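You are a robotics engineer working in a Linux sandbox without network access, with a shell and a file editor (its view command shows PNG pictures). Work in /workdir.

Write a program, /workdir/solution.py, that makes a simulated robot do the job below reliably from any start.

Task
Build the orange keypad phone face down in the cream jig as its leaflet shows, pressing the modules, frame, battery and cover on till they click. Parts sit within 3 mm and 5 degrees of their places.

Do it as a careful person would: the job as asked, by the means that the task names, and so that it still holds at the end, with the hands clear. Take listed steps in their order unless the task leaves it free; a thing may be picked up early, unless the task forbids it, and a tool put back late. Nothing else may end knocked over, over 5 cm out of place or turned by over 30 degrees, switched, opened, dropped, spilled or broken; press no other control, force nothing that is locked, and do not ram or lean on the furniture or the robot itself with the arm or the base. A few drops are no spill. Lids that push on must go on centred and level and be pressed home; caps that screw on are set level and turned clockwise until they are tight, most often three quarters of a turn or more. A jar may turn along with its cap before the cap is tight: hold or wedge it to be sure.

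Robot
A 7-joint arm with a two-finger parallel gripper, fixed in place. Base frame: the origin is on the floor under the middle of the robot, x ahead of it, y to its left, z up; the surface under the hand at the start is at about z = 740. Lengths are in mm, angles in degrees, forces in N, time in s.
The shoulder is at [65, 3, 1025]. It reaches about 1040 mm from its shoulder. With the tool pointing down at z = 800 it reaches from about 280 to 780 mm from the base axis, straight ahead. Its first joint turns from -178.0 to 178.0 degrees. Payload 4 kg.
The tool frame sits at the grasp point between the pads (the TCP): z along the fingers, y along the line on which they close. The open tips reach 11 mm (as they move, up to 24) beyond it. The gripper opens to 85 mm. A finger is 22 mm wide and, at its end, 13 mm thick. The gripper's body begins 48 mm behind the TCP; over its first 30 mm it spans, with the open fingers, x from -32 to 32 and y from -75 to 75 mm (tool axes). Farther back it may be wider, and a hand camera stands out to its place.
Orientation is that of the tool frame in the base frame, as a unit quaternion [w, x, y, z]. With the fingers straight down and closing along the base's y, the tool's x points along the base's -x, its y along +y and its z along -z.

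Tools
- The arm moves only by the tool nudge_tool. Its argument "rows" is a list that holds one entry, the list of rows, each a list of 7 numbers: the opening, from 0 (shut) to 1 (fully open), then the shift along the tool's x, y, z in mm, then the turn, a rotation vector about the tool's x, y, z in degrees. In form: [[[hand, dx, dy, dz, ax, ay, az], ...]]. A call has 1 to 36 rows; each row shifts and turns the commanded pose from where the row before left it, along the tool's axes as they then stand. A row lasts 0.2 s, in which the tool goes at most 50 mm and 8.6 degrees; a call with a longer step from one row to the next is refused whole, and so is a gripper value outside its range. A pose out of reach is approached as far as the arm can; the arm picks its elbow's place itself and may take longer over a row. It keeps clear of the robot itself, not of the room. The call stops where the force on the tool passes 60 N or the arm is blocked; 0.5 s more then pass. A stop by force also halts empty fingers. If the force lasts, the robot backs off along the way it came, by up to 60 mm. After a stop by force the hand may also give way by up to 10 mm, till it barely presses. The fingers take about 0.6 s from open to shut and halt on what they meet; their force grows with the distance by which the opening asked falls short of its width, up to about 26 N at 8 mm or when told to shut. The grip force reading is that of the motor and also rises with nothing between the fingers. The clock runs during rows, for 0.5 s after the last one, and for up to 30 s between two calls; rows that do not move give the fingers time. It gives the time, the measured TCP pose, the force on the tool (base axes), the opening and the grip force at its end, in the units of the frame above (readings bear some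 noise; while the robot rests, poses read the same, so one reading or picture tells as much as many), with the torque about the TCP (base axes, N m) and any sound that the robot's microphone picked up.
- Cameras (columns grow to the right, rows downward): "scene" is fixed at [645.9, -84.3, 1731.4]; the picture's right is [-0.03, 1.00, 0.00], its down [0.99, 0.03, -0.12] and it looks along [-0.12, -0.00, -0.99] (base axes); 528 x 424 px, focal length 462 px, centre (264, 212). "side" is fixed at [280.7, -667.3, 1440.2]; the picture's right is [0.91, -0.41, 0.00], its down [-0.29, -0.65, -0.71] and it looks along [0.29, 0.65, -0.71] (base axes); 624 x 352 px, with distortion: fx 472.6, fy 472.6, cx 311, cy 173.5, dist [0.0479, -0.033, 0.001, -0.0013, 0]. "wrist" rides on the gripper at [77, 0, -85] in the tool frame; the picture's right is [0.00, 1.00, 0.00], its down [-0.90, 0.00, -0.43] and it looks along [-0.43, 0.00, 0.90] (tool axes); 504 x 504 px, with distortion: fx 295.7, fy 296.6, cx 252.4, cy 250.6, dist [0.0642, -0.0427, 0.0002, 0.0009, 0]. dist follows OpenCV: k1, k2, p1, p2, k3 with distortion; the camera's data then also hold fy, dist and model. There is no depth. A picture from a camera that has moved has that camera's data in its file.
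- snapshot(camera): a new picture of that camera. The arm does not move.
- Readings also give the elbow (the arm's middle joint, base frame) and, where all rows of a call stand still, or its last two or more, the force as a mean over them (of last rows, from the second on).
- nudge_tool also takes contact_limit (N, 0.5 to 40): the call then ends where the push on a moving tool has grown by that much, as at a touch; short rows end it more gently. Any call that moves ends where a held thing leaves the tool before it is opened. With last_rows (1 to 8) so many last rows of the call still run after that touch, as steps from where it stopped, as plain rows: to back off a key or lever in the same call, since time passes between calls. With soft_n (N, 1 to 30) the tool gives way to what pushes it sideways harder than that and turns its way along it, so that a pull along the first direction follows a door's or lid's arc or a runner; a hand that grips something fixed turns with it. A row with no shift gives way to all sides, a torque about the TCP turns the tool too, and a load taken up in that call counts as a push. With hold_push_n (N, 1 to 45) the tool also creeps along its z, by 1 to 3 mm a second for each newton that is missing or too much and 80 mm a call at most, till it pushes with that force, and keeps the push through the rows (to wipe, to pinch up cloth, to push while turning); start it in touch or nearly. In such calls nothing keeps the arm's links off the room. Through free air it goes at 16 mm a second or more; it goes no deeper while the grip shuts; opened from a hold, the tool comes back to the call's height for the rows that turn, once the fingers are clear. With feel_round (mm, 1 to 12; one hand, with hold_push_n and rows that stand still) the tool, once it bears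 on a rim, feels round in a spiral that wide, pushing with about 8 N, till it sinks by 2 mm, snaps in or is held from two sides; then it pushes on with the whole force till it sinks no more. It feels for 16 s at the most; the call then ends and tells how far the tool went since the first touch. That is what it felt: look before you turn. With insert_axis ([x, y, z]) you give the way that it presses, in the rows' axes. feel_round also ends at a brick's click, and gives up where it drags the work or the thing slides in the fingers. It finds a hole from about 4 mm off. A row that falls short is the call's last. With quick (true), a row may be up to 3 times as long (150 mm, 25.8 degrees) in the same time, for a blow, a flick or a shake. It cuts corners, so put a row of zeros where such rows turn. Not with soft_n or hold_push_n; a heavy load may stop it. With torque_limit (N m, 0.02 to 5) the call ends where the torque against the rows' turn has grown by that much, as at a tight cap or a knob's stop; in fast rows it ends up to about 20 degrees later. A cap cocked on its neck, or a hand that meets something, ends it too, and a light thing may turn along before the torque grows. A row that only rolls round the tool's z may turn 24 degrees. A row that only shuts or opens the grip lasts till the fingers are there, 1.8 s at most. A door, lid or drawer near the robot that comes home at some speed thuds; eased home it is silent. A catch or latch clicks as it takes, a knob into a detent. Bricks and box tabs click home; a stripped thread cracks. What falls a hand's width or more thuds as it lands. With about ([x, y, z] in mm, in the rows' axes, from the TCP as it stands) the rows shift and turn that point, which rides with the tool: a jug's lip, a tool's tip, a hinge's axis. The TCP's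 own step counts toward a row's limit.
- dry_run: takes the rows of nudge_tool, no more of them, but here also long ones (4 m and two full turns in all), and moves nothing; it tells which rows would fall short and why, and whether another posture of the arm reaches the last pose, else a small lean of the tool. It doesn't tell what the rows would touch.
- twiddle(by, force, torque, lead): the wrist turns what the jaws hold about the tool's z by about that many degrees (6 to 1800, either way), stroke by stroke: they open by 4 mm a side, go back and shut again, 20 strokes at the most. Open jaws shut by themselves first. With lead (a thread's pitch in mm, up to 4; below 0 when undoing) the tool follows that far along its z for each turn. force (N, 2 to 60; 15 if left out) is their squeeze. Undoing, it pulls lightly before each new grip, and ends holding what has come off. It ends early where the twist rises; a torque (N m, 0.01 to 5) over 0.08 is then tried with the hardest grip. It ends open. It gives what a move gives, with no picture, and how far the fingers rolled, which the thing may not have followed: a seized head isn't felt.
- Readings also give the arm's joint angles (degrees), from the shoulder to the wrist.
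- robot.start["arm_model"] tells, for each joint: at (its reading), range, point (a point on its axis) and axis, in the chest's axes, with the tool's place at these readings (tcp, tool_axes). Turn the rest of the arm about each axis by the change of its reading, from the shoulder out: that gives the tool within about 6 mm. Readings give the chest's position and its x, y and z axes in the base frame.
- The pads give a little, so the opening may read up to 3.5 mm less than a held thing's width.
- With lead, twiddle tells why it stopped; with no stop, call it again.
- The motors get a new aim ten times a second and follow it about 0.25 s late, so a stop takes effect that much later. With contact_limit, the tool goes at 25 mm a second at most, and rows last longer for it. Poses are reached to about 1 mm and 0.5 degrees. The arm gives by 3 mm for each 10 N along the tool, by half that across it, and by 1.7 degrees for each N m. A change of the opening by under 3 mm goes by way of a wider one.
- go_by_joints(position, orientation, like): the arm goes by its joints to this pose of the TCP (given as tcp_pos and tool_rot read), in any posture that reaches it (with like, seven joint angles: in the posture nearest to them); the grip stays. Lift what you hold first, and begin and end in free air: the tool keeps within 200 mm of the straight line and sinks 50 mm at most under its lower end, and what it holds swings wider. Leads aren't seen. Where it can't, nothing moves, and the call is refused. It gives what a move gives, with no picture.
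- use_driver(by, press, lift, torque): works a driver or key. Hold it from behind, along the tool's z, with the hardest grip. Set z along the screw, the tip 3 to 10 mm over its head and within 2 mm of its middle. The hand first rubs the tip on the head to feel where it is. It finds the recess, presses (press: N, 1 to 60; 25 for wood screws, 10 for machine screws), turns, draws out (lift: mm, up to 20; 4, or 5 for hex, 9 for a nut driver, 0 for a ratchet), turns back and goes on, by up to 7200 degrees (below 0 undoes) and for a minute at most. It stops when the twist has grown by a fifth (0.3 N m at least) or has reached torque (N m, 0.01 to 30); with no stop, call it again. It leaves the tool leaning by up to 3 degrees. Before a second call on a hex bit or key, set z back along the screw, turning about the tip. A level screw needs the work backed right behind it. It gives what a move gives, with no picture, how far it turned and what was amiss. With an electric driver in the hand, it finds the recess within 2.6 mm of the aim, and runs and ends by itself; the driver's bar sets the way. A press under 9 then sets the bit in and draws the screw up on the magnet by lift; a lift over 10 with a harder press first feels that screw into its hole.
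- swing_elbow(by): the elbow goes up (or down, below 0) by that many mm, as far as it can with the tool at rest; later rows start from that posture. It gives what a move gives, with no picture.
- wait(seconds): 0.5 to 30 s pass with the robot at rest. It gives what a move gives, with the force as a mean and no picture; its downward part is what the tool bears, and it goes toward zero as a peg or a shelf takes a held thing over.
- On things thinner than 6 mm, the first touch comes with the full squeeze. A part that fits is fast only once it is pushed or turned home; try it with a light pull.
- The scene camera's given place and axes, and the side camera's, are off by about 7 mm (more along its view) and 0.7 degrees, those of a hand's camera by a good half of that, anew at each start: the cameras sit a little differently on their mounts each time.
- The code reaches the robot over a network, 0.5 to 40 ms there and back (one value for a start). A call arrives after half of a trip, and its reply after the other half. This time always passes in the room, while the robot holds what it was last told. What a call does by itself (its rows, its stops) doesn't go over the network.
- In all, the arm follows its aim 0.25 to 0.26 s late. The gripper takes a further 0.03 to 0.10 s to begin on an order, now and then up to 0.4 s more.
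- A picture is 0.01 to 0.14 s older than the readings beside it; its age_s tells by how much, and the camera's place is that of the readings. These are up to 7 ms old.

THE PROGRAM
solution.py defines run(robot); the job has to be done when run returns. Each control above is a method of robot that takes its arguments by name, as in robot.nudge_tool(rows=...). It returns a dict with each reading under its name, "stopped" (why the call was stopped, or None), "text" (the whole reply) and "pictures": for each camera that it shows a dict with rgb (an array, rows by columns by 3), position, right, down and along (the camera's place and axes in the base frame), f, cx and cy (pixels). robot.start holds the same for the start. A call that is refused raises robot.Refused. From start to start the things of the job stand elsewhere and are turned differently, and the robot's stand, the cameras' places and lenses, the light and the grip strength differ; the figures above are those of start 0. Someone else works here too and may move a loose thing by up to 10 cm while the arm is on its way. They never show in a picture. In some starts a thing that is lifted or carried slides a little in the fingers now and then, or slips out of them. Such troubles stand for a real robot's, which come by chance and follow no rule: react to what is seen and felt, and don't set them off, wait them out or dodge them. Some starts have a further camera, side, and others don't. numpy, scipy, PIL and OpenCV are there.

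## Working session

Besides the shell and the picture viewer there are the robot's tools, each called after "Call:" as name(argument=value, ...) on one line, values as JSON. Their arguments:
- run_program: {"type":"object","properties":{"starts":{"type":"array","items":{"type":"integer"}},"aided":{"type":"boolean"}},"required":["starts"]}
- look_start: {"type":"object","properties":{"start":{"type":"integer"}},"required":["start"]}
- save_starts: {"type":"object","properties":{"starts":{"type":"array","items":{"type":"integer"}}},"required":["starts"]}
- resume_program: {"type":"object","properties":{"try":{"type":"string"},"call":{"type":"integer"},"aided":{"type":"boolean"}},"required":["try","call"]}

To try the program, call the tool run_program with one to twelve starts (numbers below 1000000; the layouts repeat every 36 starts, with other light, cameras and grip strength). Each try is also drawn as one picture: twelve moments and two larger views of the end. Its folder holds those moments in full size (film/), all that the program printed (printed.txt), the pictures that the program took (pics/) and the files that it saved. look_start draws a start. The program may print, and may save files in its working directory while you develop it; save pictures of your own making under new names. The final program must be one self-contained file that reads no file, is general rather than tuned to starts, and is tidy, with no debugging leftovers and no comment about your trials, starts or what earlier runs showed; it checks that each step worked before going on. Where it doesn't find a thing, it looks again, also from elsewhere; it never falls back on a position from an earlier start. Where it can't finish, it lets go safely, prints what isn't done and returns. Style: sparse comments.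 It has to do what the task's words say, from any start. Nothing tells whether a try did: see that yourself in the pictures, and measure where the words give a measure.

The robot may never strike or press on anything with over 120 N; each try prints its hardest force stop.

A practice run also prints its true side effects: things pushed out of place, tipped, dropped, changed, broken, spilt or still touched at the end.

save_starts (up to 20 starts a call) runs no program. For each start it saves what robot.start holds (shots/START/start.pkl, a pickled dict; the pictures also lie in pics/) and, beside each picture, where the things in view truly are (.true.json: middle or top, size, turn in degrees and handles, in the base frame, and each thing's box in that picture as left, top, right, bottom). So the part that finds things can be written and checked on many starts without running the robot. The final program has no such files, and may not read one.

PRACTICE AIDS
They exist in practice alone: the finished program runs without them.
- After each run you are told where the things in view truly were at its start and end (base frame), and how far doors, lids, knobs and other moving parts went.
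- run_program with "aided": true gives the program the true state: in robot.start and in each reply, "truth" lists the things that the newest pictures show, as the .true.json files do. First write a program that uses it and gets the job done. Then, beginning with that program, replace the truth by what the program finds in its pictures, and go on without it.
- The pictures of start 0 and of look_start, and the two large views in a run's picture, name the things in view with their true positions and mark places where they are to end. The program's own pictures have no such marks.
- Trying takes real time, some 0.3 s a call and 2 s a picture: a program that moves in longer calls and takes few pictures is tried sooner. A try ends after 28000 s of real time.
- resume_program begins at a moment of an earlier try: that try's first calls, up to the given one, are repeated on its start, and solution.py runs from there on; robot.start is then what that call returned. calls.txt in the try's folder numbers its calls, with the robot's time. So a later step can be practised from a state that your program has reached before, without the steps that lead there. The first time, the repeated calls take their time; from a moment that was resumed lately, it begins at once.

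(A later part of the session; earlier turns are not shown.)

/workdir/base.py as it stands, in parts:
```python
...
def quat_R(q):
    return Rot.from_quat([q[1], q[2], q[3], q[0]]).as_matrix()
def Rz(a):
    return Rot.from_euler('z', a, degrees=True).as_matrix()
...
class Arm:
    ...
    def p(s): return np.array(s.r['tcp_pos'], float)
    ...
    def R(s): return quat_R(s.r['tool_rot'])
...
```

Call:
run_program(starts=[1], aided=true)

```text
start 1: the program ran to its end; ended at 133 s after 172 calls; force stops 0; side effects: none; picture: runs/010_start1/film.png
truly, at the start (base frame, mm): front housing middle [535.0, 276.0, 757.0], turned -84.0 degrees; rubber keypad middle [484.0, -48.0, 755.0], turned -90.0 degrees; display module middle [480.0, -128.0, 754.0], turned -97.0 degrees; earpiece middle [620.0, -40.0, 754.0], turned -88.0 degrees; main board middle [544.0, 187.0, 754.0], turned -86.0 degrees; round loudspeaker middle [559.0, -52.0, 755.0], turned -93.0 degrees; camera block middle [647.0, -96.0, 756.0], turned -87.0 degrees; torch lamp middle [645.0, -148.0, 756.0], turned -93.0 degrees; buzzer motor middle [670.0, -42.0, 755.0], turned -98.0 degrees; middle frame middle [694.0, 292.0, 759.0], turned -84.0 degrees; block battery middle [565.0, -132.0, 757.0], turned -89.0 degrees; battery cover middle [703.0, 203.0, 754.0], turned -84.0 degrees; module board middle [577.0, -93.0, 746.0], turned -93.0 degrees; shell board middle [619.0, 240.0, 746.0], turned -84.0 degrees
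truly, at the end (base frame, mm): front housing middle [535.0, 276.0, 757.0], turned -84.0 degrees; rubber keypad middle [484.0, -48.0, 755.0], turned -90.0 degrees; display module middle [480.0, -128.0, 754.0], turned -97.0 degrees; earpiece middle [620.0, -40.0, 754.0], turned -88.0 degrees; main board middle [544.0, 187.0, 754.0], turned -86.0 degrees; round loudspeaker middle [559.0, -52.0, 755.0], turned -93.0 degrees; camera block middle [647.0, -96.0, 756.0], turned -87.0 degrees; torch lamp middle [645.0, -148.0, 756.0], turned -93.0 degrees; buzzer motor middle [670.0, -42.0, 755.0], turned -98.0 degrees; middle frame middle [694.0, 292.0, 759.0], turned -84.0 degrees; block battery middle [565.0, -132.0, 757.0], turned -89.0 degrees; battery cover middle [703.0, 203.0, 754.0], turned -84.0 degrees; module board middle [577.0, -93.0, 746.0], turned -93.0 degrees; shell board middle [619.0, 240.0, 746.0], turned -84.0 degrees; keypad phone leaflet middle [928.0, 73.0, 873.0], turned -91.0 degrees; power bank sleeve middle [685.0, 445.0, 781.0], turned -87.0 degrees
6  70.  942.5] [562.6, 70.5, 942.8] [0.003, 0.985, -0.001, -0.175] None [0.9, 48.2, -13.6, 56.6, 6.4, 96.1, -12.5]
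mid_4 [471.7  70.  889.8] [473.6, 71.2, 889.3] [-0.002, 0.985, 0.0, 0.174] None [-10.3, 19.5, -28.6, 124.3, 38.5, 23.3, -49.0]
mid_2 [565.  97. 961.] [564.1, 95.9, 960.6] [-0.004, -0.706, 0.708, -0.001] None [3.1, 32.6, -13.1, 78.9, 7.8, 69.7, -107.0]
jigA_2 [509. 102. 790.] [507.7, 103.4, 792.2] [0.001, -0.707, 0.708, 0.001] None [5.7, 40.1, -10.5, 102.7, 10.6, 38.2, -112.3]
jigB_2 [621. 102. 790.] [623.2, 101.2, 791.1] [0.001, -0.707, 0.708, 0.001] None [4.1, 51.1, -11.0, 77.3, 10.5, 52.6, -107.6]
boardA_2 [509. 219. 790.] [511.3, 220.2, 787.7] [-0.002, 0.709, -0.705, 0.001] None [20.0, 44.1, -9.5, 94.1, 9.9, 42.4, -123.8]
boardB_2 [579. 219. 790.] [575.2, 217.6, 786.9] [-0.002, -0.706, 0.708, 0.001] None [17.2, 50.1, -10.1, 80.3, 10.0, 50.7, -120.3]
housA_2 [500. 308. 792.] [497.5, 308.7, 793.6] [-0.002, -0.706, 0.708, 0.001] None [29.5, 47.0, -9.6, 85.7, 9.3, 48.2, -132.5]
housB_2 [570. 308. 792.] [569.5, 305.0, 792.7] [-0.002, 0.709, -0.705, 0.001] None [25.8, 53.1, -10.1, 71.9, 9.9, 55.5, -127.2]
frameA_2 [659. 324. 794.] [663.6, 326.9, 793.3] [0.001, -0.706, 0.708, -0.001] None [25.8, 66.6, -8.7, 40.5, 8.4, 73.1, -121.9]
frameB_2 [729. 324. 794.] [716.6, 322.6, 795.1] [0.001, -0.706, 0.708, -0.001] None [26.0, 82.8, -7.3, 2.7, 7.3, 94.4, -116.5]
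coverA_2 [668. 235. 790.] [667.7, 239.1, 787.8] [0.0, 0.709, -0.705, 0.0] None [20.4, 61.0, -2.3, 53.8, 2.2, 65.3, -112.2]
coverB_2 [738. 235. 790.] [737.5, 232.0, 791.8] [0.0, -0.706, 0.708, 0.0] None [18.6, 73.9, -1.3, 23.6, 1.3, 82.5, -109.3]
key_2 [484. -16. 790.] [483.2, -16.2, 789.7] [0.0, -0.706, 0.708, 0.0] None [-4.7, 36.8, -3.4, 110.1, 3.6, 33.2, -91.2]
disp_2 [480. -96. 790.] [480.8, -95.8, 791.3] [-0.001, 0.71, -0.705, -0.001] None [-16.6, 37.4, -5.2, 108.3, 5.4, 34.5, -81.6]
bat_2 [ 565. -100.  792.] [564.3, -101.9, 791.0] [0.001, -0.706, 0.708, 0.0] None [-14.1, 44.6, -4.1, 91.1, 4.0, 44.4, -81.9]
spk_2 [559. -20. 790.] [560.5, -20.0, 790.2] [0.001, -0.706, 0.708, 0.0] None [-4.9, 43.4, -3.8, 94.2, 3.7, 42.5, -90.8]
ear_2 [645. -13. 790.] [645.2, -13.5, 788.9] [-0.002, -0.706, 0.708, 0.001] None [-3.4, 52.3, -3.8, 73.6, 3.8, 54.4, -91.4]
lamp_2 [646. -90. 790.] [646.9, -88.3, 793.6] [0.003, 0.709, -0.705, 0.0] None [-10.3, 52.8, -3.6, 71.4, 3.8, 56.1, -83.7]
mid_5 [588.4  83.5 861. ] [589.7, 83.5, 856.4] [0.003, -0.261, 0.965, 0.0] None [16.1, 40.9, 12.4, 83.9, -9.8, 55.8, -150.9]
```

```bash
cd /workdir; cat > off.py <<'E'
import pickle,glob,os,numpy as np,cv2
from scipy.spatial.transform import Rotation as Rot
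from scipy.optimize import least_squares
from base import *
np.set_printoptions(precision=3,suppress=True,linewidth=150)
class V:
    def __init__(s,f):
        d=pickle.load(open(f,'rb'));p=d['pictures']['wrist'];s.name=os.path.basename(f)[:-4]
        s.rgb=p['rgb'];s.C0=np.array(p['position'],float)
        M=np.array([p['right'],p['down'],p['along']]).T;u,_,v=np.linalg.svd(M);s.R0=u@v
        s.K0=np.array([p['f'],p['fy'],p['cx'],p['cy'],*p['dist'][:4]]);s.arm=d['arm']
        s.tp=np.array(s.arm['tcp_pos']);s.tR=quat_R(s.arm['tool_rot']);s.set(np.zeros(14))
    def set(s,x):
        s.C=s.C0+s.R0@x[:3];s.R=s.R0@Rot.from_rotvec(np.radians(x[3:6])).as_matrix();s.K=s.K0+x[6:14]
    def proj(s,P):
        q=(P-s.C)@s.R;x=q[...,0]/q[...,2];y=q[...,1]/q[...,2];fx,fy,cx,cy,k1,k2,p1,p2=s.K
        r=x*x+y*y;g=1+k1*r+k2*r*r
        return np.stack([fx*(x*g+2*p1*x*y+p2*(r+2*x*x))+cx,fy*(y*g+p1*(r+2*y*y)+2*p2*x*y)+cy],-1)
    def ortho(s,c,yaw,w,h,res,z,interp=cv2.INTER_CUBIC):
        # picture: right = part x, up = part y
        u=(np.arange(int(w*res))+.5)/res-w/2;v=h/2-(np.arange(int(h*res))+.5)/res
        U,Vv=np.meshgrid(u,v);P=np.stack([U,Vv,0*U],-1)@Rz(yaw).T+np.array([c[0],c[1],z])
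        m=s.proj(P).astype(np.float32)
        q=(P-s.C)@s.R; m[(q[...,2]<1)|(np.hypot(q[...,0],q[...,1])>1.25*q[...,2])]=-10
        return cv2.remap(s.rgb,m[...,0],m[...,1],interp),m
E
cat > ba.py <<'E'
from off import *
import sys
vs=[V(f) for f in sorted(glob.glob(sys.argv[1]+'/*_?.pkl')) if 'fing' not in f]
print(np.mean([v.tR.T@(v.C0-v.tp) for v in vs],0),np.std([v.tR.T@(v.C0-v.tp) for v in vs],0))
Rm=Rot.from_matrix([v.tR.T@v.R0 for v in vs]);print(Rm.mean().as_matrix().round(5),np.degrees((Rm.mean().inv()*Rm).as_rotvec()).std(0))
sift=cv2.SIFT_create(contrastThreshold=0.02,enable_precise_upscale=True)
for v in vs:
    m=np.zeros((504,504),np.uint8);m[:280]=255;m[:420,180:330]=255
    k,v.des=sift.detectAndCompute(cv2.cvtColor(v.rgb,cv2.COLOR_RGB2GRAY),m);v.pt=np.array([p.pt for p in k]);v.sz=np.array([p.size for p in k])
    ok=v.sz<9;v.pt=v.pt[ok];v.des=v.des[ok]
def rays(v,pt):
    fx,fy,cx,cy,*d=v.K
    n=cv2.undistortPoints(pt.reshape(-1,1,2).astype(float),np.array([[fx,0,cx],[0,fy,cy],[0,0,1]]),np.array(d)).reshape(-1,2)
    r=np.c_[n,np.ones(len(n))]@v.R.T;return r/np.linalg.norm(r,axis=1)[:,None]
bf=cv2.BFMatcher();pairs=[]
for v in vs:
    r=rays(v,v.pt);v.g=v.C+r*((754-v.C[2])/r[:,2])[:,None]
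for i,a in enumerate(vs):
    for j,b in enumerate(vs[:i]):
        if np.linalg.norm(a.C[:2]-b.C[:2])>220: continue
        ms=[(m.queryIdx,m.trainIdx) for m,n in bf.knnMatch(a.des,b.des,k=2) if m.distance<0.7*n.distance and np.linalg.norm(a.g[m.queryIdx]-b.g[m.trainIdx])<14]
        if len(ms)>4: ms=np.array(ms);pairs.append((a,b,a.pt[ms[:,0]],b.pt[ms[:,1]]))
print(len(pairs),sum(len(p[2]) for p in pairs))
def res(x,free,pts=False):
    X=np.zeros(14);X[free]=x
    for v in vs:v.set(X)
    out=[];PP=[]
    for a,b,pa,pb in pairs:
        ra,rb=rays(a,pa),rays(b,pb);n=np.cross(ra,rb);nn=np.linalg.norm(n,axis=1)+1e-9;B=b.C-a.C
        t=np.einsum('ij,ij->i',np.cross(B,rb),n)/nn**2
        e=np.cross(B,ra);e/=np.linalg.norm(e,axis=1)[:,None]
        out.append(np.einsum('ij,ij->i',e,rb)*296);PP.append(np.c_[a.C+ra*t[:,None],nn])
    return (np.concatenate(PP) if pts else np.concatenate(out))
for free in (list(range(6)),list(range(6))+[8,9],list(range(12))):
    s=least_squares(res,np.zeros(len(free)),args=(free,),loss='cauchy',f_scale=2);s=least_squares(res,s.x,args=(free,),loss='cauchy',f_scale=.4)
    sd=np.sqrt(np.diag(np.linalg.inv(s.jac.T@s.jac)))*0.4
    print(s.x,'\n  sd',sd,np.median(abs(s.fun)),s.cost)
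    P=res(s.x,free,True);ok=(abs(s.fun)<.5)&(P[:,3]>.3);h,b=np.histogram(P[ok,2],np.arange(738,770,.5));print([(float(x),int(y)) for x,y in zip(b,h) if y>15])
E
python3 ba.py runs/010_start1
```

```text
[ 77.479  -0.09  -83.721] [0.497 0.62  0.174]
[[ 0.    -0.903 -0.43 ]
 [ 1.     0.    -0.   ]
 [ 0.    -0.43   0.903]] [0.051 0.057 0.036]
163 2128
[-0.388  5.158 -0.31  -0.599 -0.369  0.148] 
  sd [0.023 0.075 0.136 0.011 0.008 0.007] 0.3575850900438064 231.84676304673394
[(746.5, 34), (747.0, 42), (751.5, 25), (752.0, 121), (752.5, 113), (753.0, 42), (753.5, 34), (754.0, 16), (754.5, 22), (755.0, 23), (755.5, 19), (757.0, 18), (757.5, 26), (760.0, 130), (760.5, 110), (761.0, 27)]
[-0.442  5.074 -0.132 -0.422 -0.431  0.139 -0.479 -1.065] 
  sd [0.026 0.076 0.144 0.03  0.016 0.007 0.111 0.173] 0.3449432064741089 228.74971919849705
[(746.5, 48), (747.0, 29), (751.5, 39), (752.0, 131), (752.5, 82), (753.0, 49), (753.5, 31), (754.0, 24), (754.5, 20), (755.0, 25), (757.0, 16), (757.5, 17), (759.5, 16), (760.0, 166), (760.5, 84), (761.0, 19)]
[-0.444  5.078 -0.053 -0.37  -0.423  0.139 -0.633 -0.402 -0.439 -1.352  0.006 -0.005] 
  sd [0.025 0.075 0.162 0.037 0.017 0.007 0.18  0.204 0.11  0.205 0.002 0.002] 0.34957239531895407 227.46661464943475
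[(746.5, 39), (747.0, 33), (751.5, 27), (752.0, 116), (752.5, 114), (753.0, 49), (753.5, 32), (754.0, 20), (754.5, 19), (755.0, 27), (757.0, 21), (757.5, 19), (759.5, 16), (760.0, 157), (760.5, 91), (761.0, 21)]
```

```bash
cd /workdir; cat > t.py <<'E'
from off import *
vs=[V(f) for f in sorted(glob.glob('runs/010_start1/*_?.pkl')) if 'fing' not in f]
Rm=Rot.from_matrix([v.tR.T@v.R0 for v in vs]).mean().as_matrix()
for v in vs[::2]:
    R=v.R0@Rm.T
    print(v.name,v.tp,(v.C0-v.tp-R@np.array([77,0,-85.])).round(2))
for i in range(0,36,3):
    d=pickle.load(open(f'shots/{i}/start.pkl','rb'));p=d['pictures']['wrist']
    R=np.array([p['right'],p['down'],p['along']]).T@Rm.T
    print(i,(p['position']-d['tcp_pos']-R@np.array([77,0,-85.])).round(2), np.degrees(Rot.from_matrix(quat_R(d['tool_rot']).T@R).as_rotvec()),p['f'],p['fy'],p['cx'],p['cy'],p['dist'])
E
python3 t.py
```

```text
bat_0 [ 503.9 -133.9  791. ] [ 0.93  0.47 -1.34]
bat_2 [ 564.3 -101.9  791. ] [ 0.83  0.37 -0.95]
boardA_1 [508.9 158.  789.1] [ 0.81  0.66 -1.37]
boardB_0 [516.7 187.6 788.9] [ 1.01  0.37 -1.4 ]
boardB_2 [575.2 217.6 786.9] [ 0.84  0.2  -1.09]
coverA_1 [669.6 171.8 788.8] [ 0.75  0.82 -1.25]
coverB_0 [674.6 201.9 789.7] [ 1.03  0.24 -1.43]
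coverB_2 [737.5 232.  791.8] [ 0.49  0.19 -1.12]
disp_1 [ 480.3 -160.9  789. ] [ 0.94  0.65 -1.25]
ear_0 [583.  -45.  788.2] [ 1.05  0.19 -1.26]
ear_2 [645.2 -13.5 788.9] [ 0.92  0.04 -1.15]
frameA_1 [657.6 262.5 794.8] [ 0.79  0.58 -1.16]
frameB_0 [665.8 293.1 793.4] [ 1.19  0.04 -1.31]
frameB_2 [716.6 322.6 795.1] [ 0.7   0.19 -1.11]
housA_1 [500. 245. 795.] [ 1.12  0.85 -1.44]
housB_0 [505.6 274.2 796.8] [ 1.06  0.38 -1.51]
housB_2 [569.5 305.  792.7] [ 0.56  0.25 -1.36]
jigA_1 [510.6  40.1 793.1] [ 0.89  0.48 -1.18]
jigB_0 [558.7  71.4 785. ] [ 1.11  0.36 -1.45]
jigB_2 [623.2 101.2 791.1] [ 0.7   0.09 -1.34]
key_1 [484.  -79.9 793. ] [ 1.04  0.34 -1.04]
lamp_0 [ 585.5 -125.   790.7] [ 1.01  0.38 -1.2 ]
lamp_2 [646.9 -88.3 793.6] [ 0.91  0.18 -1.39]
mid_1 [561.1  44.8 960.8] [ 0.97  0.48 -1.58]
mid_3 [562.6  70.5 942.8] [ 0.94  0.18 -1.49]
mid_5 [589.7  83.5 856.4] [ 0.67  0.19 -1.14]
spk_1 [559.  -82.7 791.4] [ 0.82  0.55 -1.34]
0 [ 0.25  0.55 -1.06] [-0.044  0.013 -0.032] 295.7 296.6 252.4 250.6 [ 0.064 -0.043  0.     0.001  0.   ]
3 [-0.73 -0.37 -1.12] [ 0.01  -0.053  0.099] 295.7 296.6 252.4 250.6 [ 0.064 -0.043  0.     0.001  0.   ]
6 [ 1.15 -0.7  -1.34] [ 0.039  0.032 -0.044] 295.7 296.6 252.4 250.6 [ 0.064 -0.043  0.     0.001  0.   ]
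9 [-0.43 -0.02 -1.02] [-0.04   0.019 -0.127] 295.7 296.6 252.4 250.6 [ 0.064 -0.043  0.     0.001  0.   ]
12 [ 1.45  0.8  -1.34] [-0.068  0.032  0.002] 295.7 296.6 252.4 250.6 [ 0.064 -0.043  0.     0.001  0.   ]
15 [-0.64  0.74 -1.14] [-0.012 -0.045 -0.055] 295.7 296.6 252.4 250.6 [ 0.064 -0.043  0.     0.001  0.   ]
18 [-1.05  0.05 -1.54] [-0.038  0.032  0.006] 295.7 296.6 252.4 250.6 [ 0.064 -0.043  0.     0.001  0.   ]
21 [ 0.72 -0.61 -0.89] [-0.103 -0.081 -0.066] 295.7 296.6 252.4 250.6 [ 0.064 -0.043  0.     0.001  0.   ]
24 [ 0.97  0.66 -1.22] [-0.011  0.019 -0.072] 295.7 296.6 252.4 250.6 [ 0.064 -0.043  0.     0.001  0.   ]
27 [ 0.38  0.54 -1.22] [ 0.015 -0.058  0.024] 295.7 296.6 252.4 250.6 [ 0.064 -0.043  0.     0.001  0.   ]
30 [ 0.21  0.41 -0.98] [-0.011  0.058 -0.109] 295.7 296.6 252.4 250.6 [ 0.064 -0.043  0.     0.001  0.   ]
33 [ 0.4  -0.46 -0.9 ] [-0.059  0.044 -0.1  ] 295.7 296.6 252.4 250.6 [ 0.064 -0.043  0.     0.001  0.   ]
```

```bash
cd /workdir; cat >> off.py <<'E'
def load1():
    vs={}
    for f in sorted(glob.glob('runs/010_start1/*_?.pkl')):
        if 'fing' in f: continue
        v=V(f);v.set(np.r_[-0.388,5.158,-0.31,-0.599,-0.369,0.148,np.zeros(8)]);vs[v.name]=v
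    return vs
def grid(im,w,h,res,step=5):
    im=im.copy()
    for x in range(-int(w/2//step)*step,int(w/2)+1,step):
        u=int((x+w/2)*res);cv2.line(im,(u,0),(u,8),(255,255,0),1)
        if x%10==0: cv2.putText(im,str(x),(u-8,20),0,.4,(255,255,0),1)
    for y in range(-int(h/2//step)*step,int(h/2)+1,step):
        u=int((h/2-y)*res);cv2.line(im,(0,u),(8,u),(255,255,0),1)
        if y%10==0: cv2.putText(im,str(y),(10,u+4),0,.4,(255,255,0),1)
    return im
def save(im,f='v/o.png'): cv2.imwrite(f,im[...,::-1])
E
cat > t.py <<'E'
from off import *
vs=load1()
def row(ns,c,yaw,w,h,res,z,g=1):
    return np.hstack([grid((255*(vs[n].ortho(c,yaw,w,h,res,z)[0]/255.)**g).astype(np.uint8),w,h,res) for n in ns])
save(row(['housA_0','housB_0','housB_1'],(535.5,276.3),-84,70,140,9,757),'v/a.png')
save(row(['boardA_0','boardB_0','boardB_1'],(544.5,187),-86,70,140,9,753.5),'v/b.png')
save(row(['frameA_0','frameB_0','frameB_1'],(694.5,292.3),-84,70,140,9,765,0.6),'v/c.png')
E
python3 t.py
```

```text
(no output)
```

View /workdir/v/a.png

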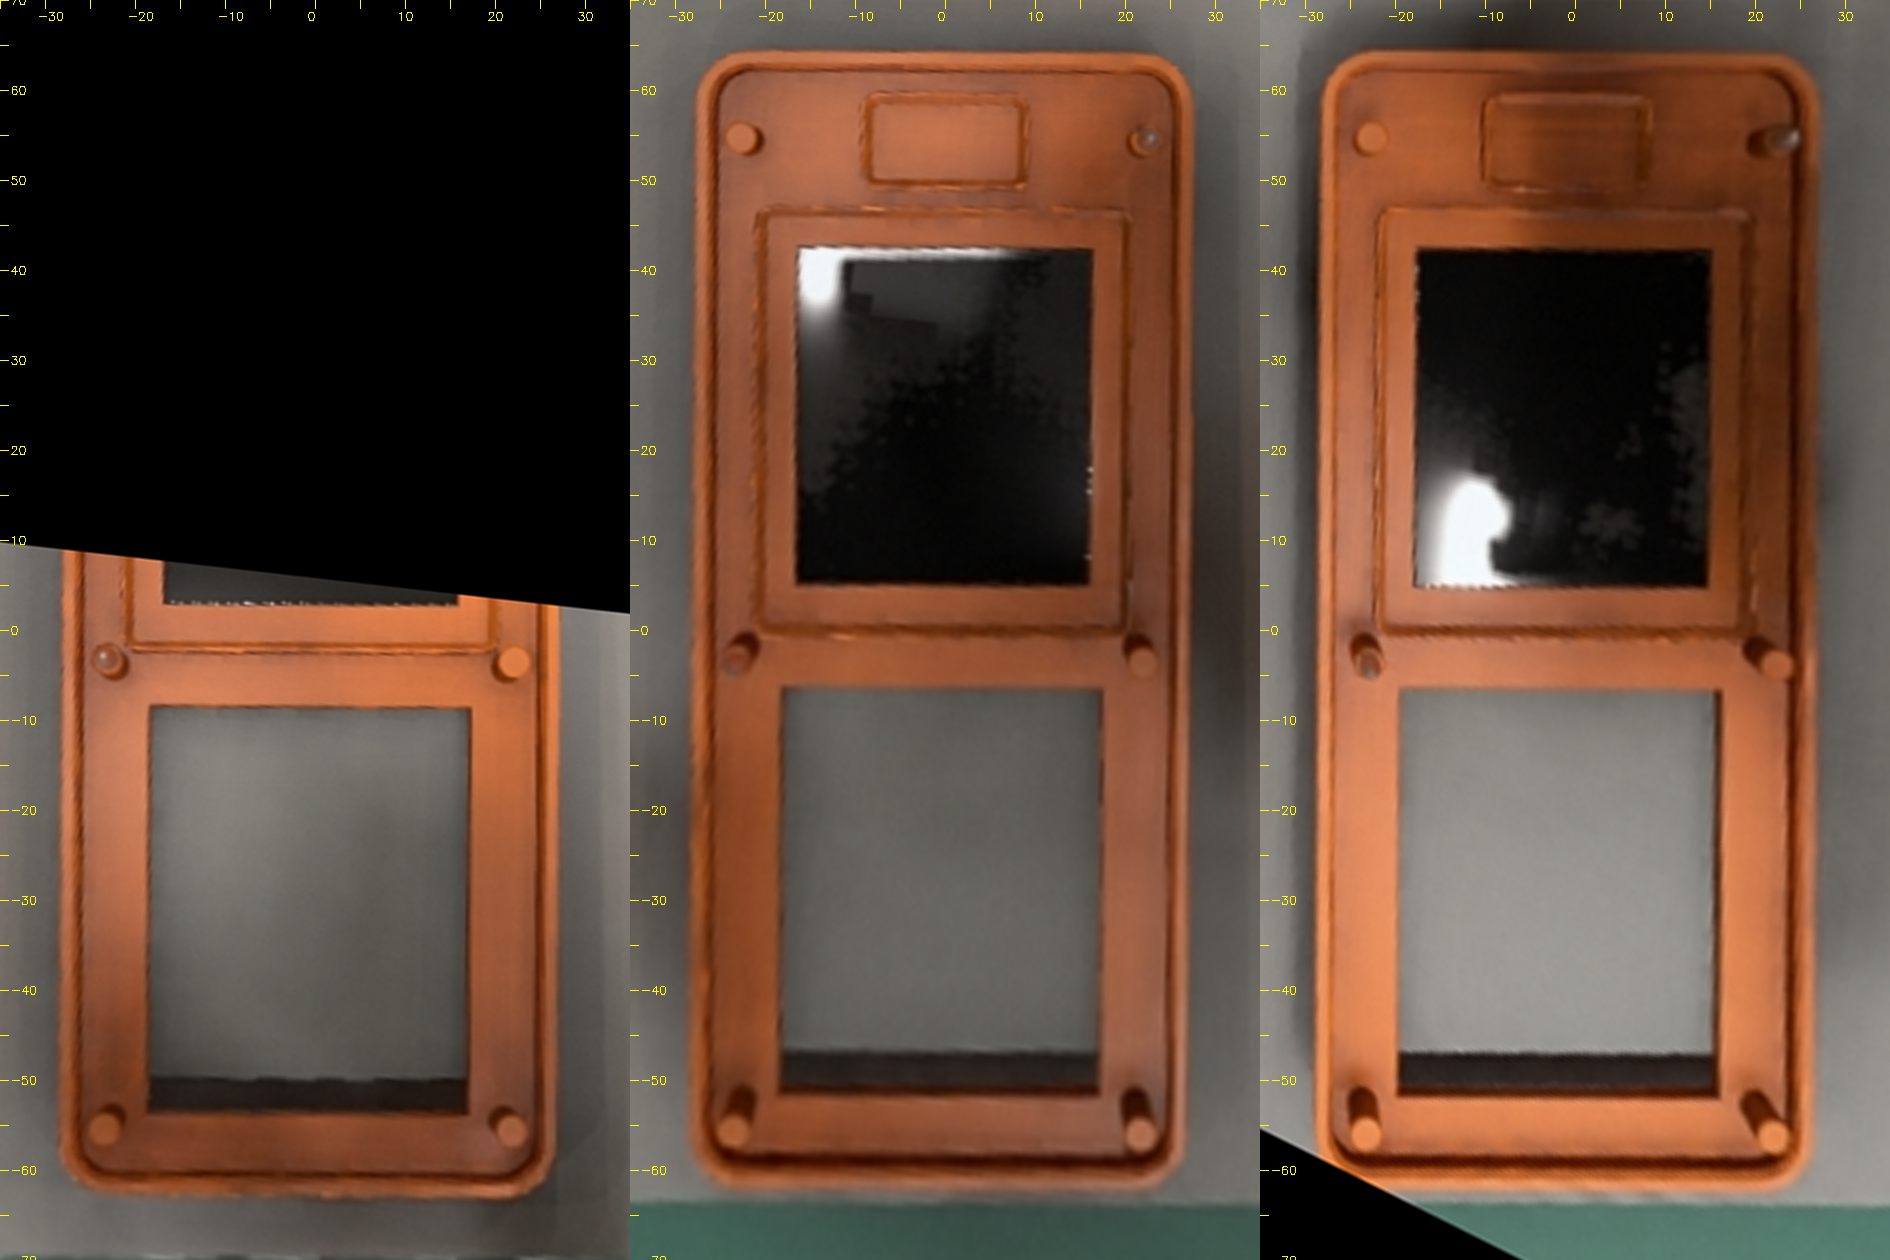

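View /workdir/v/b.png

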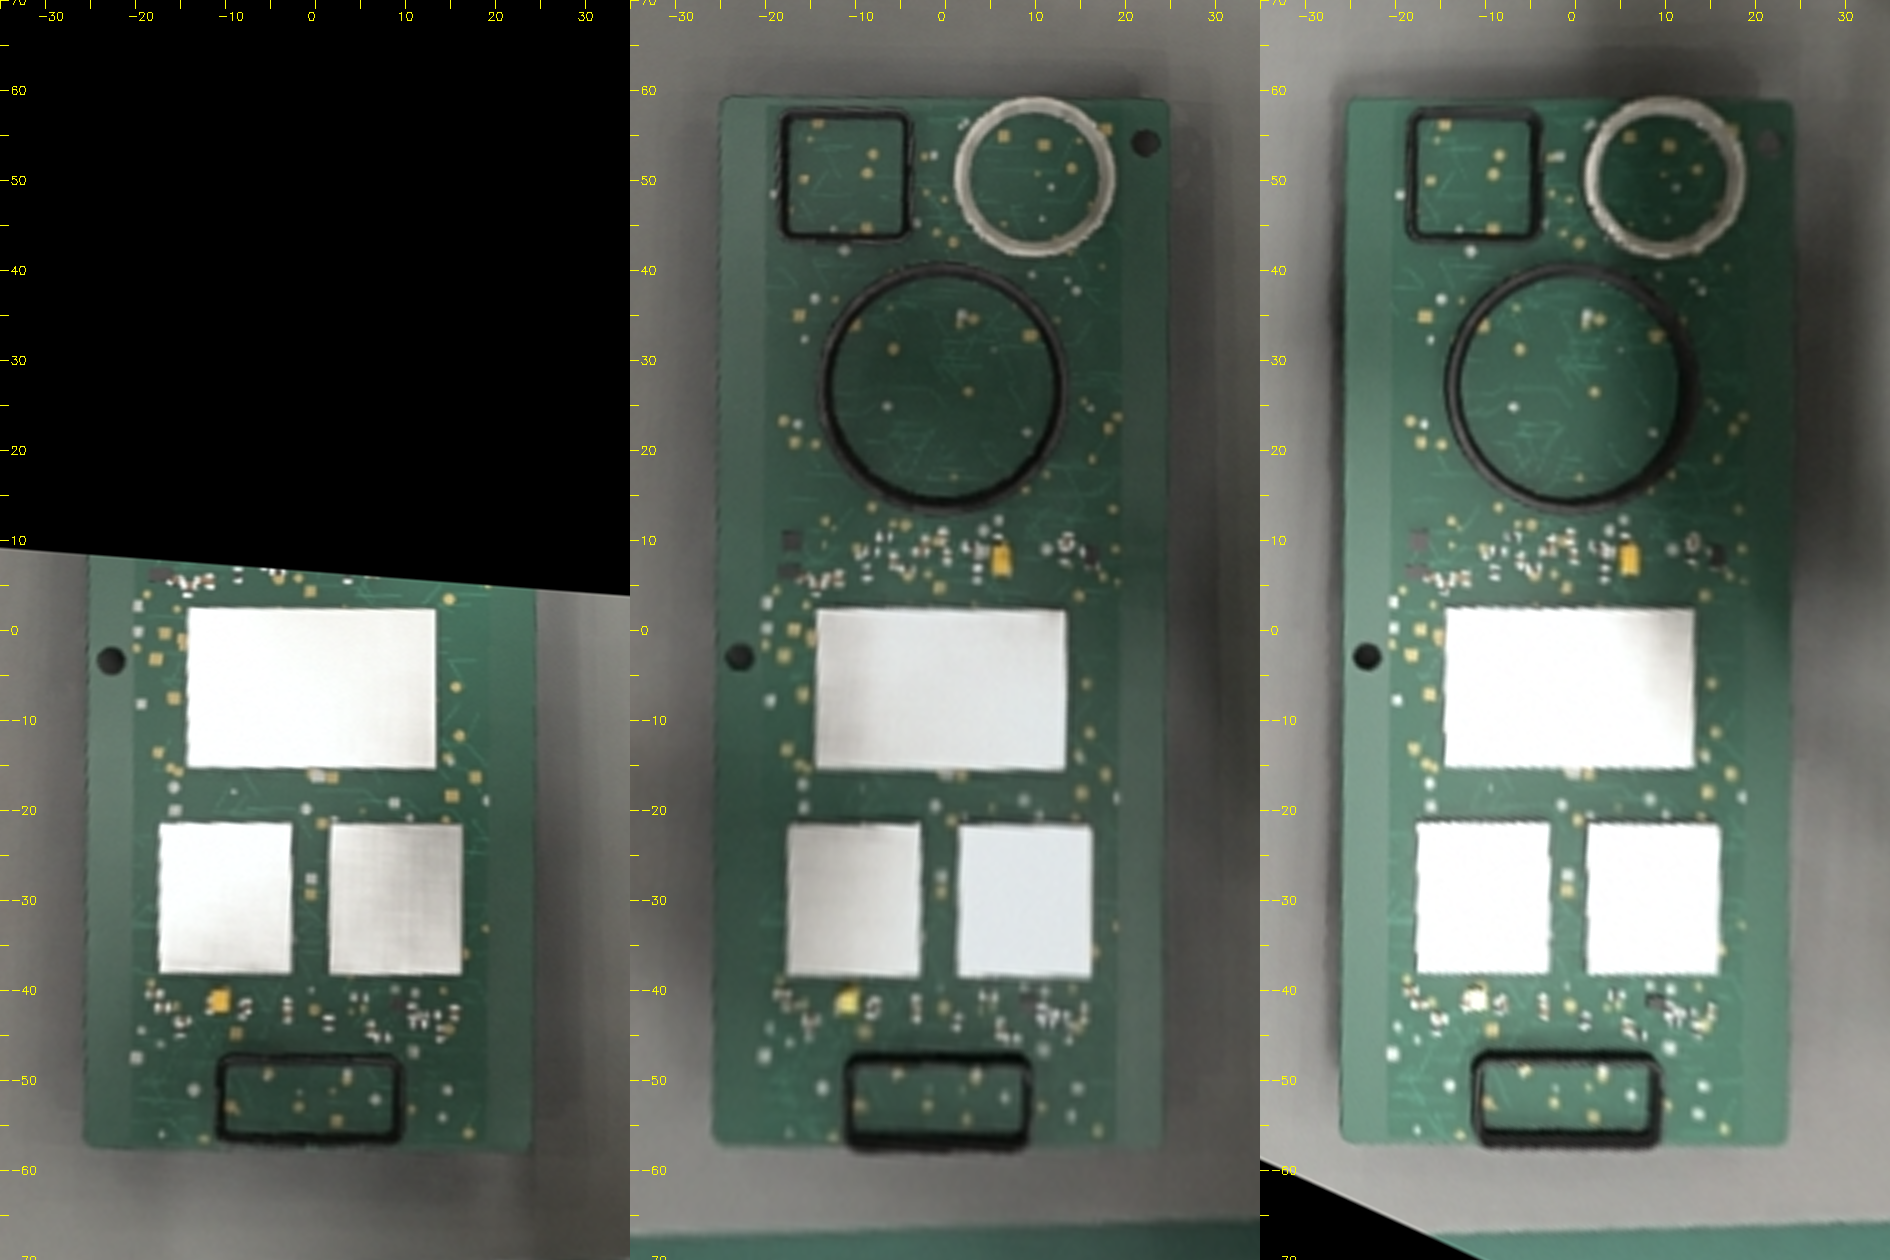

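View /workdir/v/c.png

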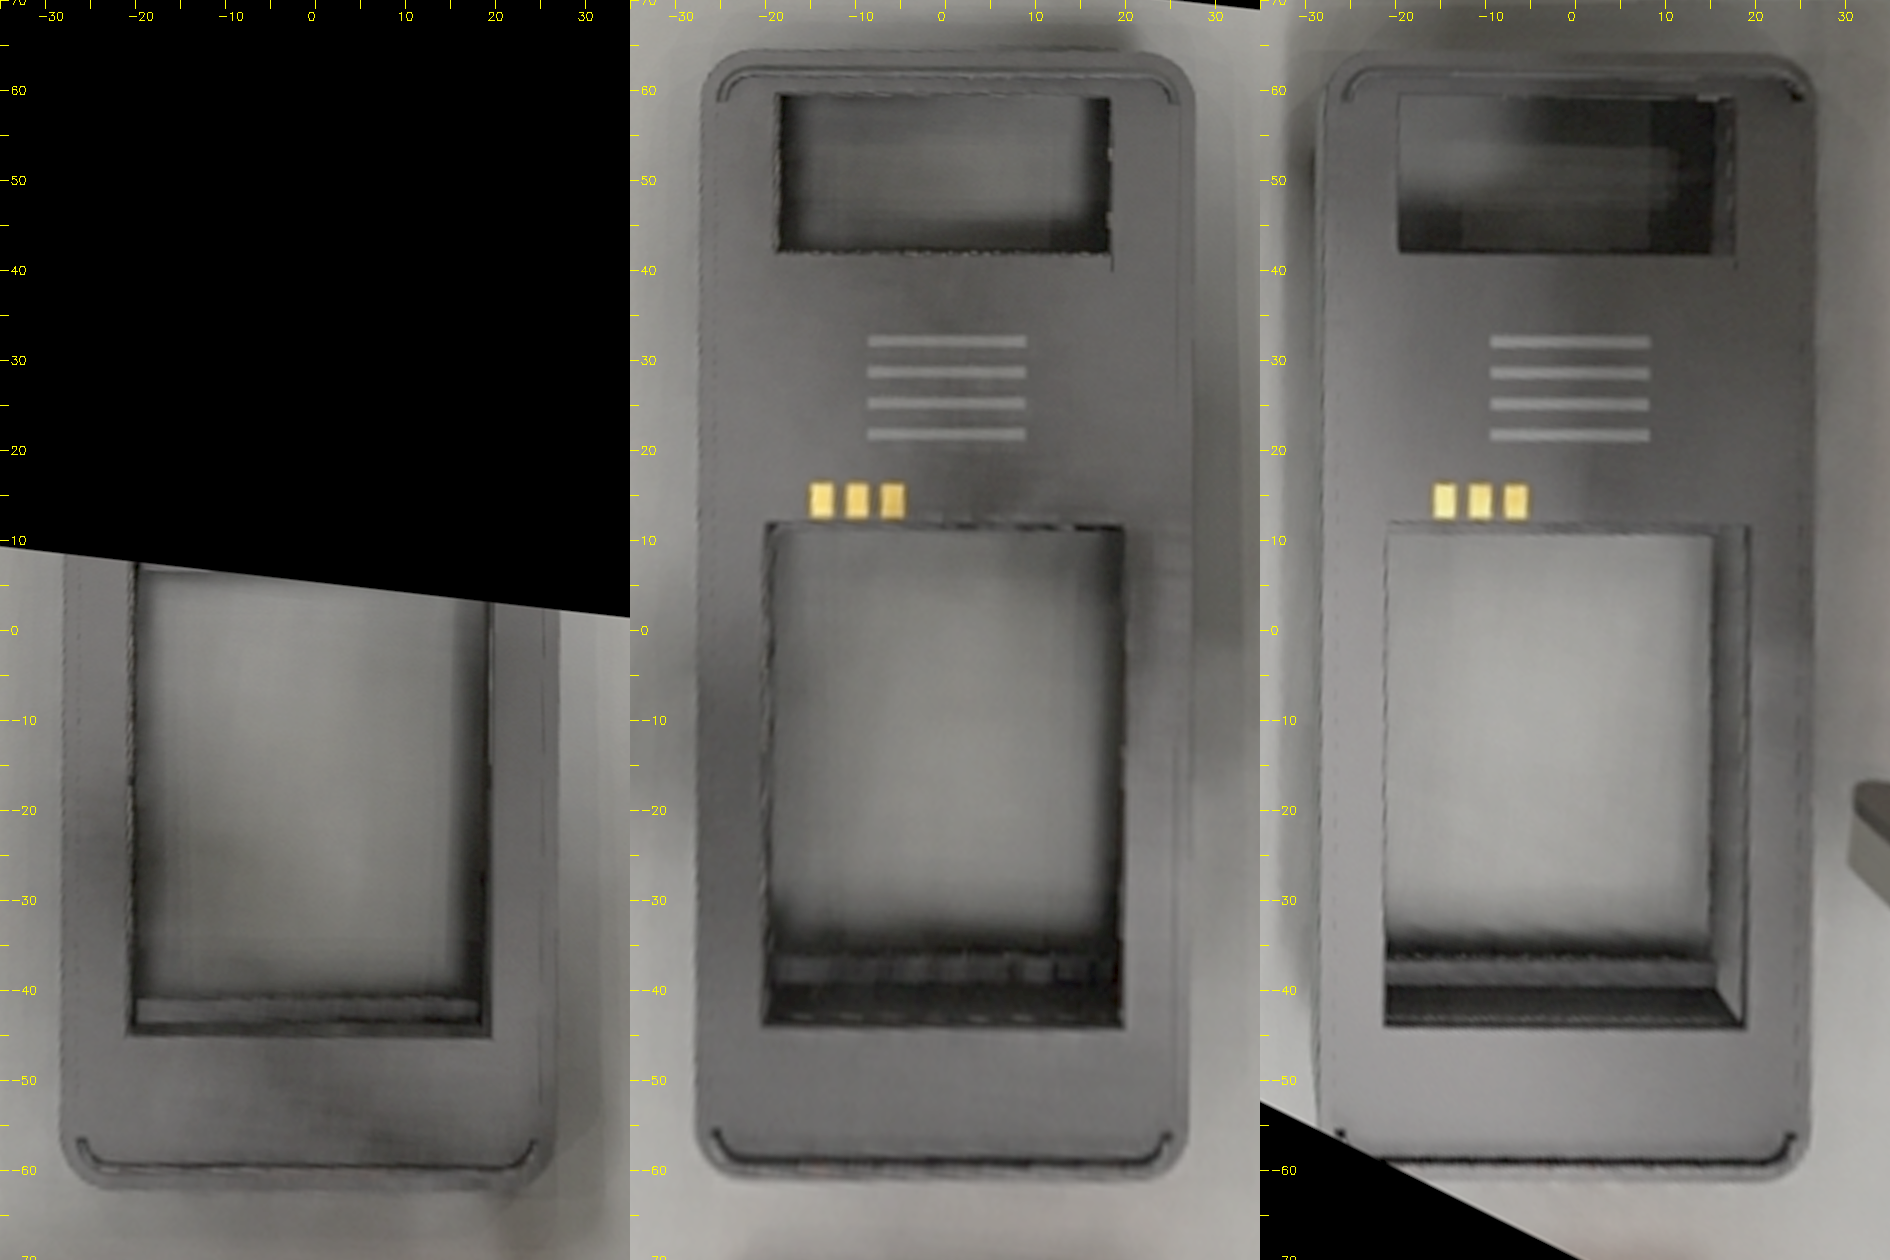

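```bash
cd /workdir; python3 - <<'E'
s=open('off.py').read()
s=s.replace("s.set(np.zeros(14))","s.C0=s.tp+s.R0@RM.T@np.array([77,0,-85.]);s.set(np.zeros(14))").replace("class V:","RM=np.array([[0,-.9028,-.43],[1,0,0],[0,-.43,.9028]])\nclass V:")
open('off.py','w').write(s)
E
python3 ba.py runs/010_start1
```

```text
[ 77.007   0.022 -84.989] [0.076 0.108 0.069]
[[ 0.    -0.903 -0.43 ]
 [ 1.     0.    -0.   ]
 [ 0.    -0.43   0.903]] [0.051 0.057 0.036]
173 2254
[-0.393  4.941 -0.181 -0.583 -0.348  0.14 ] 
  sd [0.022 0.078 0.145 0.01  0.008 0.007] 0.3515679575256288 242.12125880422556
[(748.0, 67), (748.5, 30), (752.5, 37), (753.0, 69), (753.5, 192), (754.0, 52), (754.5, 28), (755.5, 22), (756.0, 36), (756.5, 22), (757.5, 19), (758.0, 30), (760.5, 20), (761.0, 105), (761.5, 124)]
[-0.471  4.886 -0.083 -0.441 -0.446  0.129 -0.734 -0.868] 
  sd [0.024 0.079 0.146 0.03  0.015 0.006 0.106 0.173] 0.3468336896692634 237.77014342491006
[(747.5, 20), (748.0, 60), (748.5, 23), (752.5, 36), (753.0, 83), (753.5, 192), (754.0, 51), (754.5, 24), (755.5, 28), (756.0, 30), (756.5, 20), (757.5, 19), (758.0, 27), (760.5, 16), (761.0, 129), (761.5, 121)]
[-0.477  4.888 -0.051 -0.392 -0.444  0.128 -0.443 -0.306 -0.74  -1.115  0.006 -0.006] 
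  sd [0.024 0.081 0.163 0.039 0.016 0.006 0.177 0.208 0.107 0.213 0.002 0.002] 0.33301134235093593 236.8176508733228
[(747.5, 24), (748.0, 63), (748.5, 23), (752.5, 32), (753.0, 84), (753.5, 187), (754.0, 58), (754.5, 25), (755.5, 28), (756.0, 34), (757.5, 17), (758.0, 28), (760.5, 19), (761.0, 133), (761.5, 116)]
```

```bash
cd /workdir; python3 - <<'E'
s=open('off.py').read()
s=s.replace("np.r_[-0.388,5.158,-0.31,-0.599,-0.369,0.148,np.zeros(8)]","np.r_[-0.45,4.91,-0.12,-0.5,-0.415,0.133,0,0,-.5,-.5,0,0,0,0]")
s+='''
def row(vs,ns,c,yaw,w,h,res,z,g=1,step=5):
    return np.hstack([grid((255*(vs[n].ortho(c,yaw,w,h,res,z)[0]/255.)**g).astype(np.uint8),w,h,res,step) for n in ns])
'''
open('off.py','w').write(s)
E
cat > t.py <<'E'
from off import *
vs=load1()
save(np.hstack([row(vs,['jigB_0','jigA_1'],(565,70),-87,110,200,6,748,1.5),row(vs,['coverB_0'],(703.5,203),-84,70,200,6,755)]),'v/a.png')
a=np.hstack([row(vs,['key_0','key_1'],(484.5,-48),-90,60,60,8,758),row(vs,['disp_0','disp_1'],(480.5,-128),-97,60,60,8,756)])
b=np.hstack([row(vs,['bat_0','bat_1'],(565,-132),-89,60,70,8,761),row(vs,['spk_0','spk_1'],(559.5,-52),-93,60,70,8,759,.6)])
c=np.hstack([row(vs,['ear_0','ear_1'],(620,-40),-88,30,30,8,756),row(vs,['ear_0','ear_1'],(670,-42),-98,30,30,8,757),row(vs,['lamp_0','lamp_1'],(647,-96),-87,30,30,8,760,.6),row(vs,['lamp_0','lamp_1'],(645,-148),-93,30,30,8,760)])
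save(np.vstack([a,b,c]),'v/b.png')
E
python3 t.py
```

```text
(no output)
```

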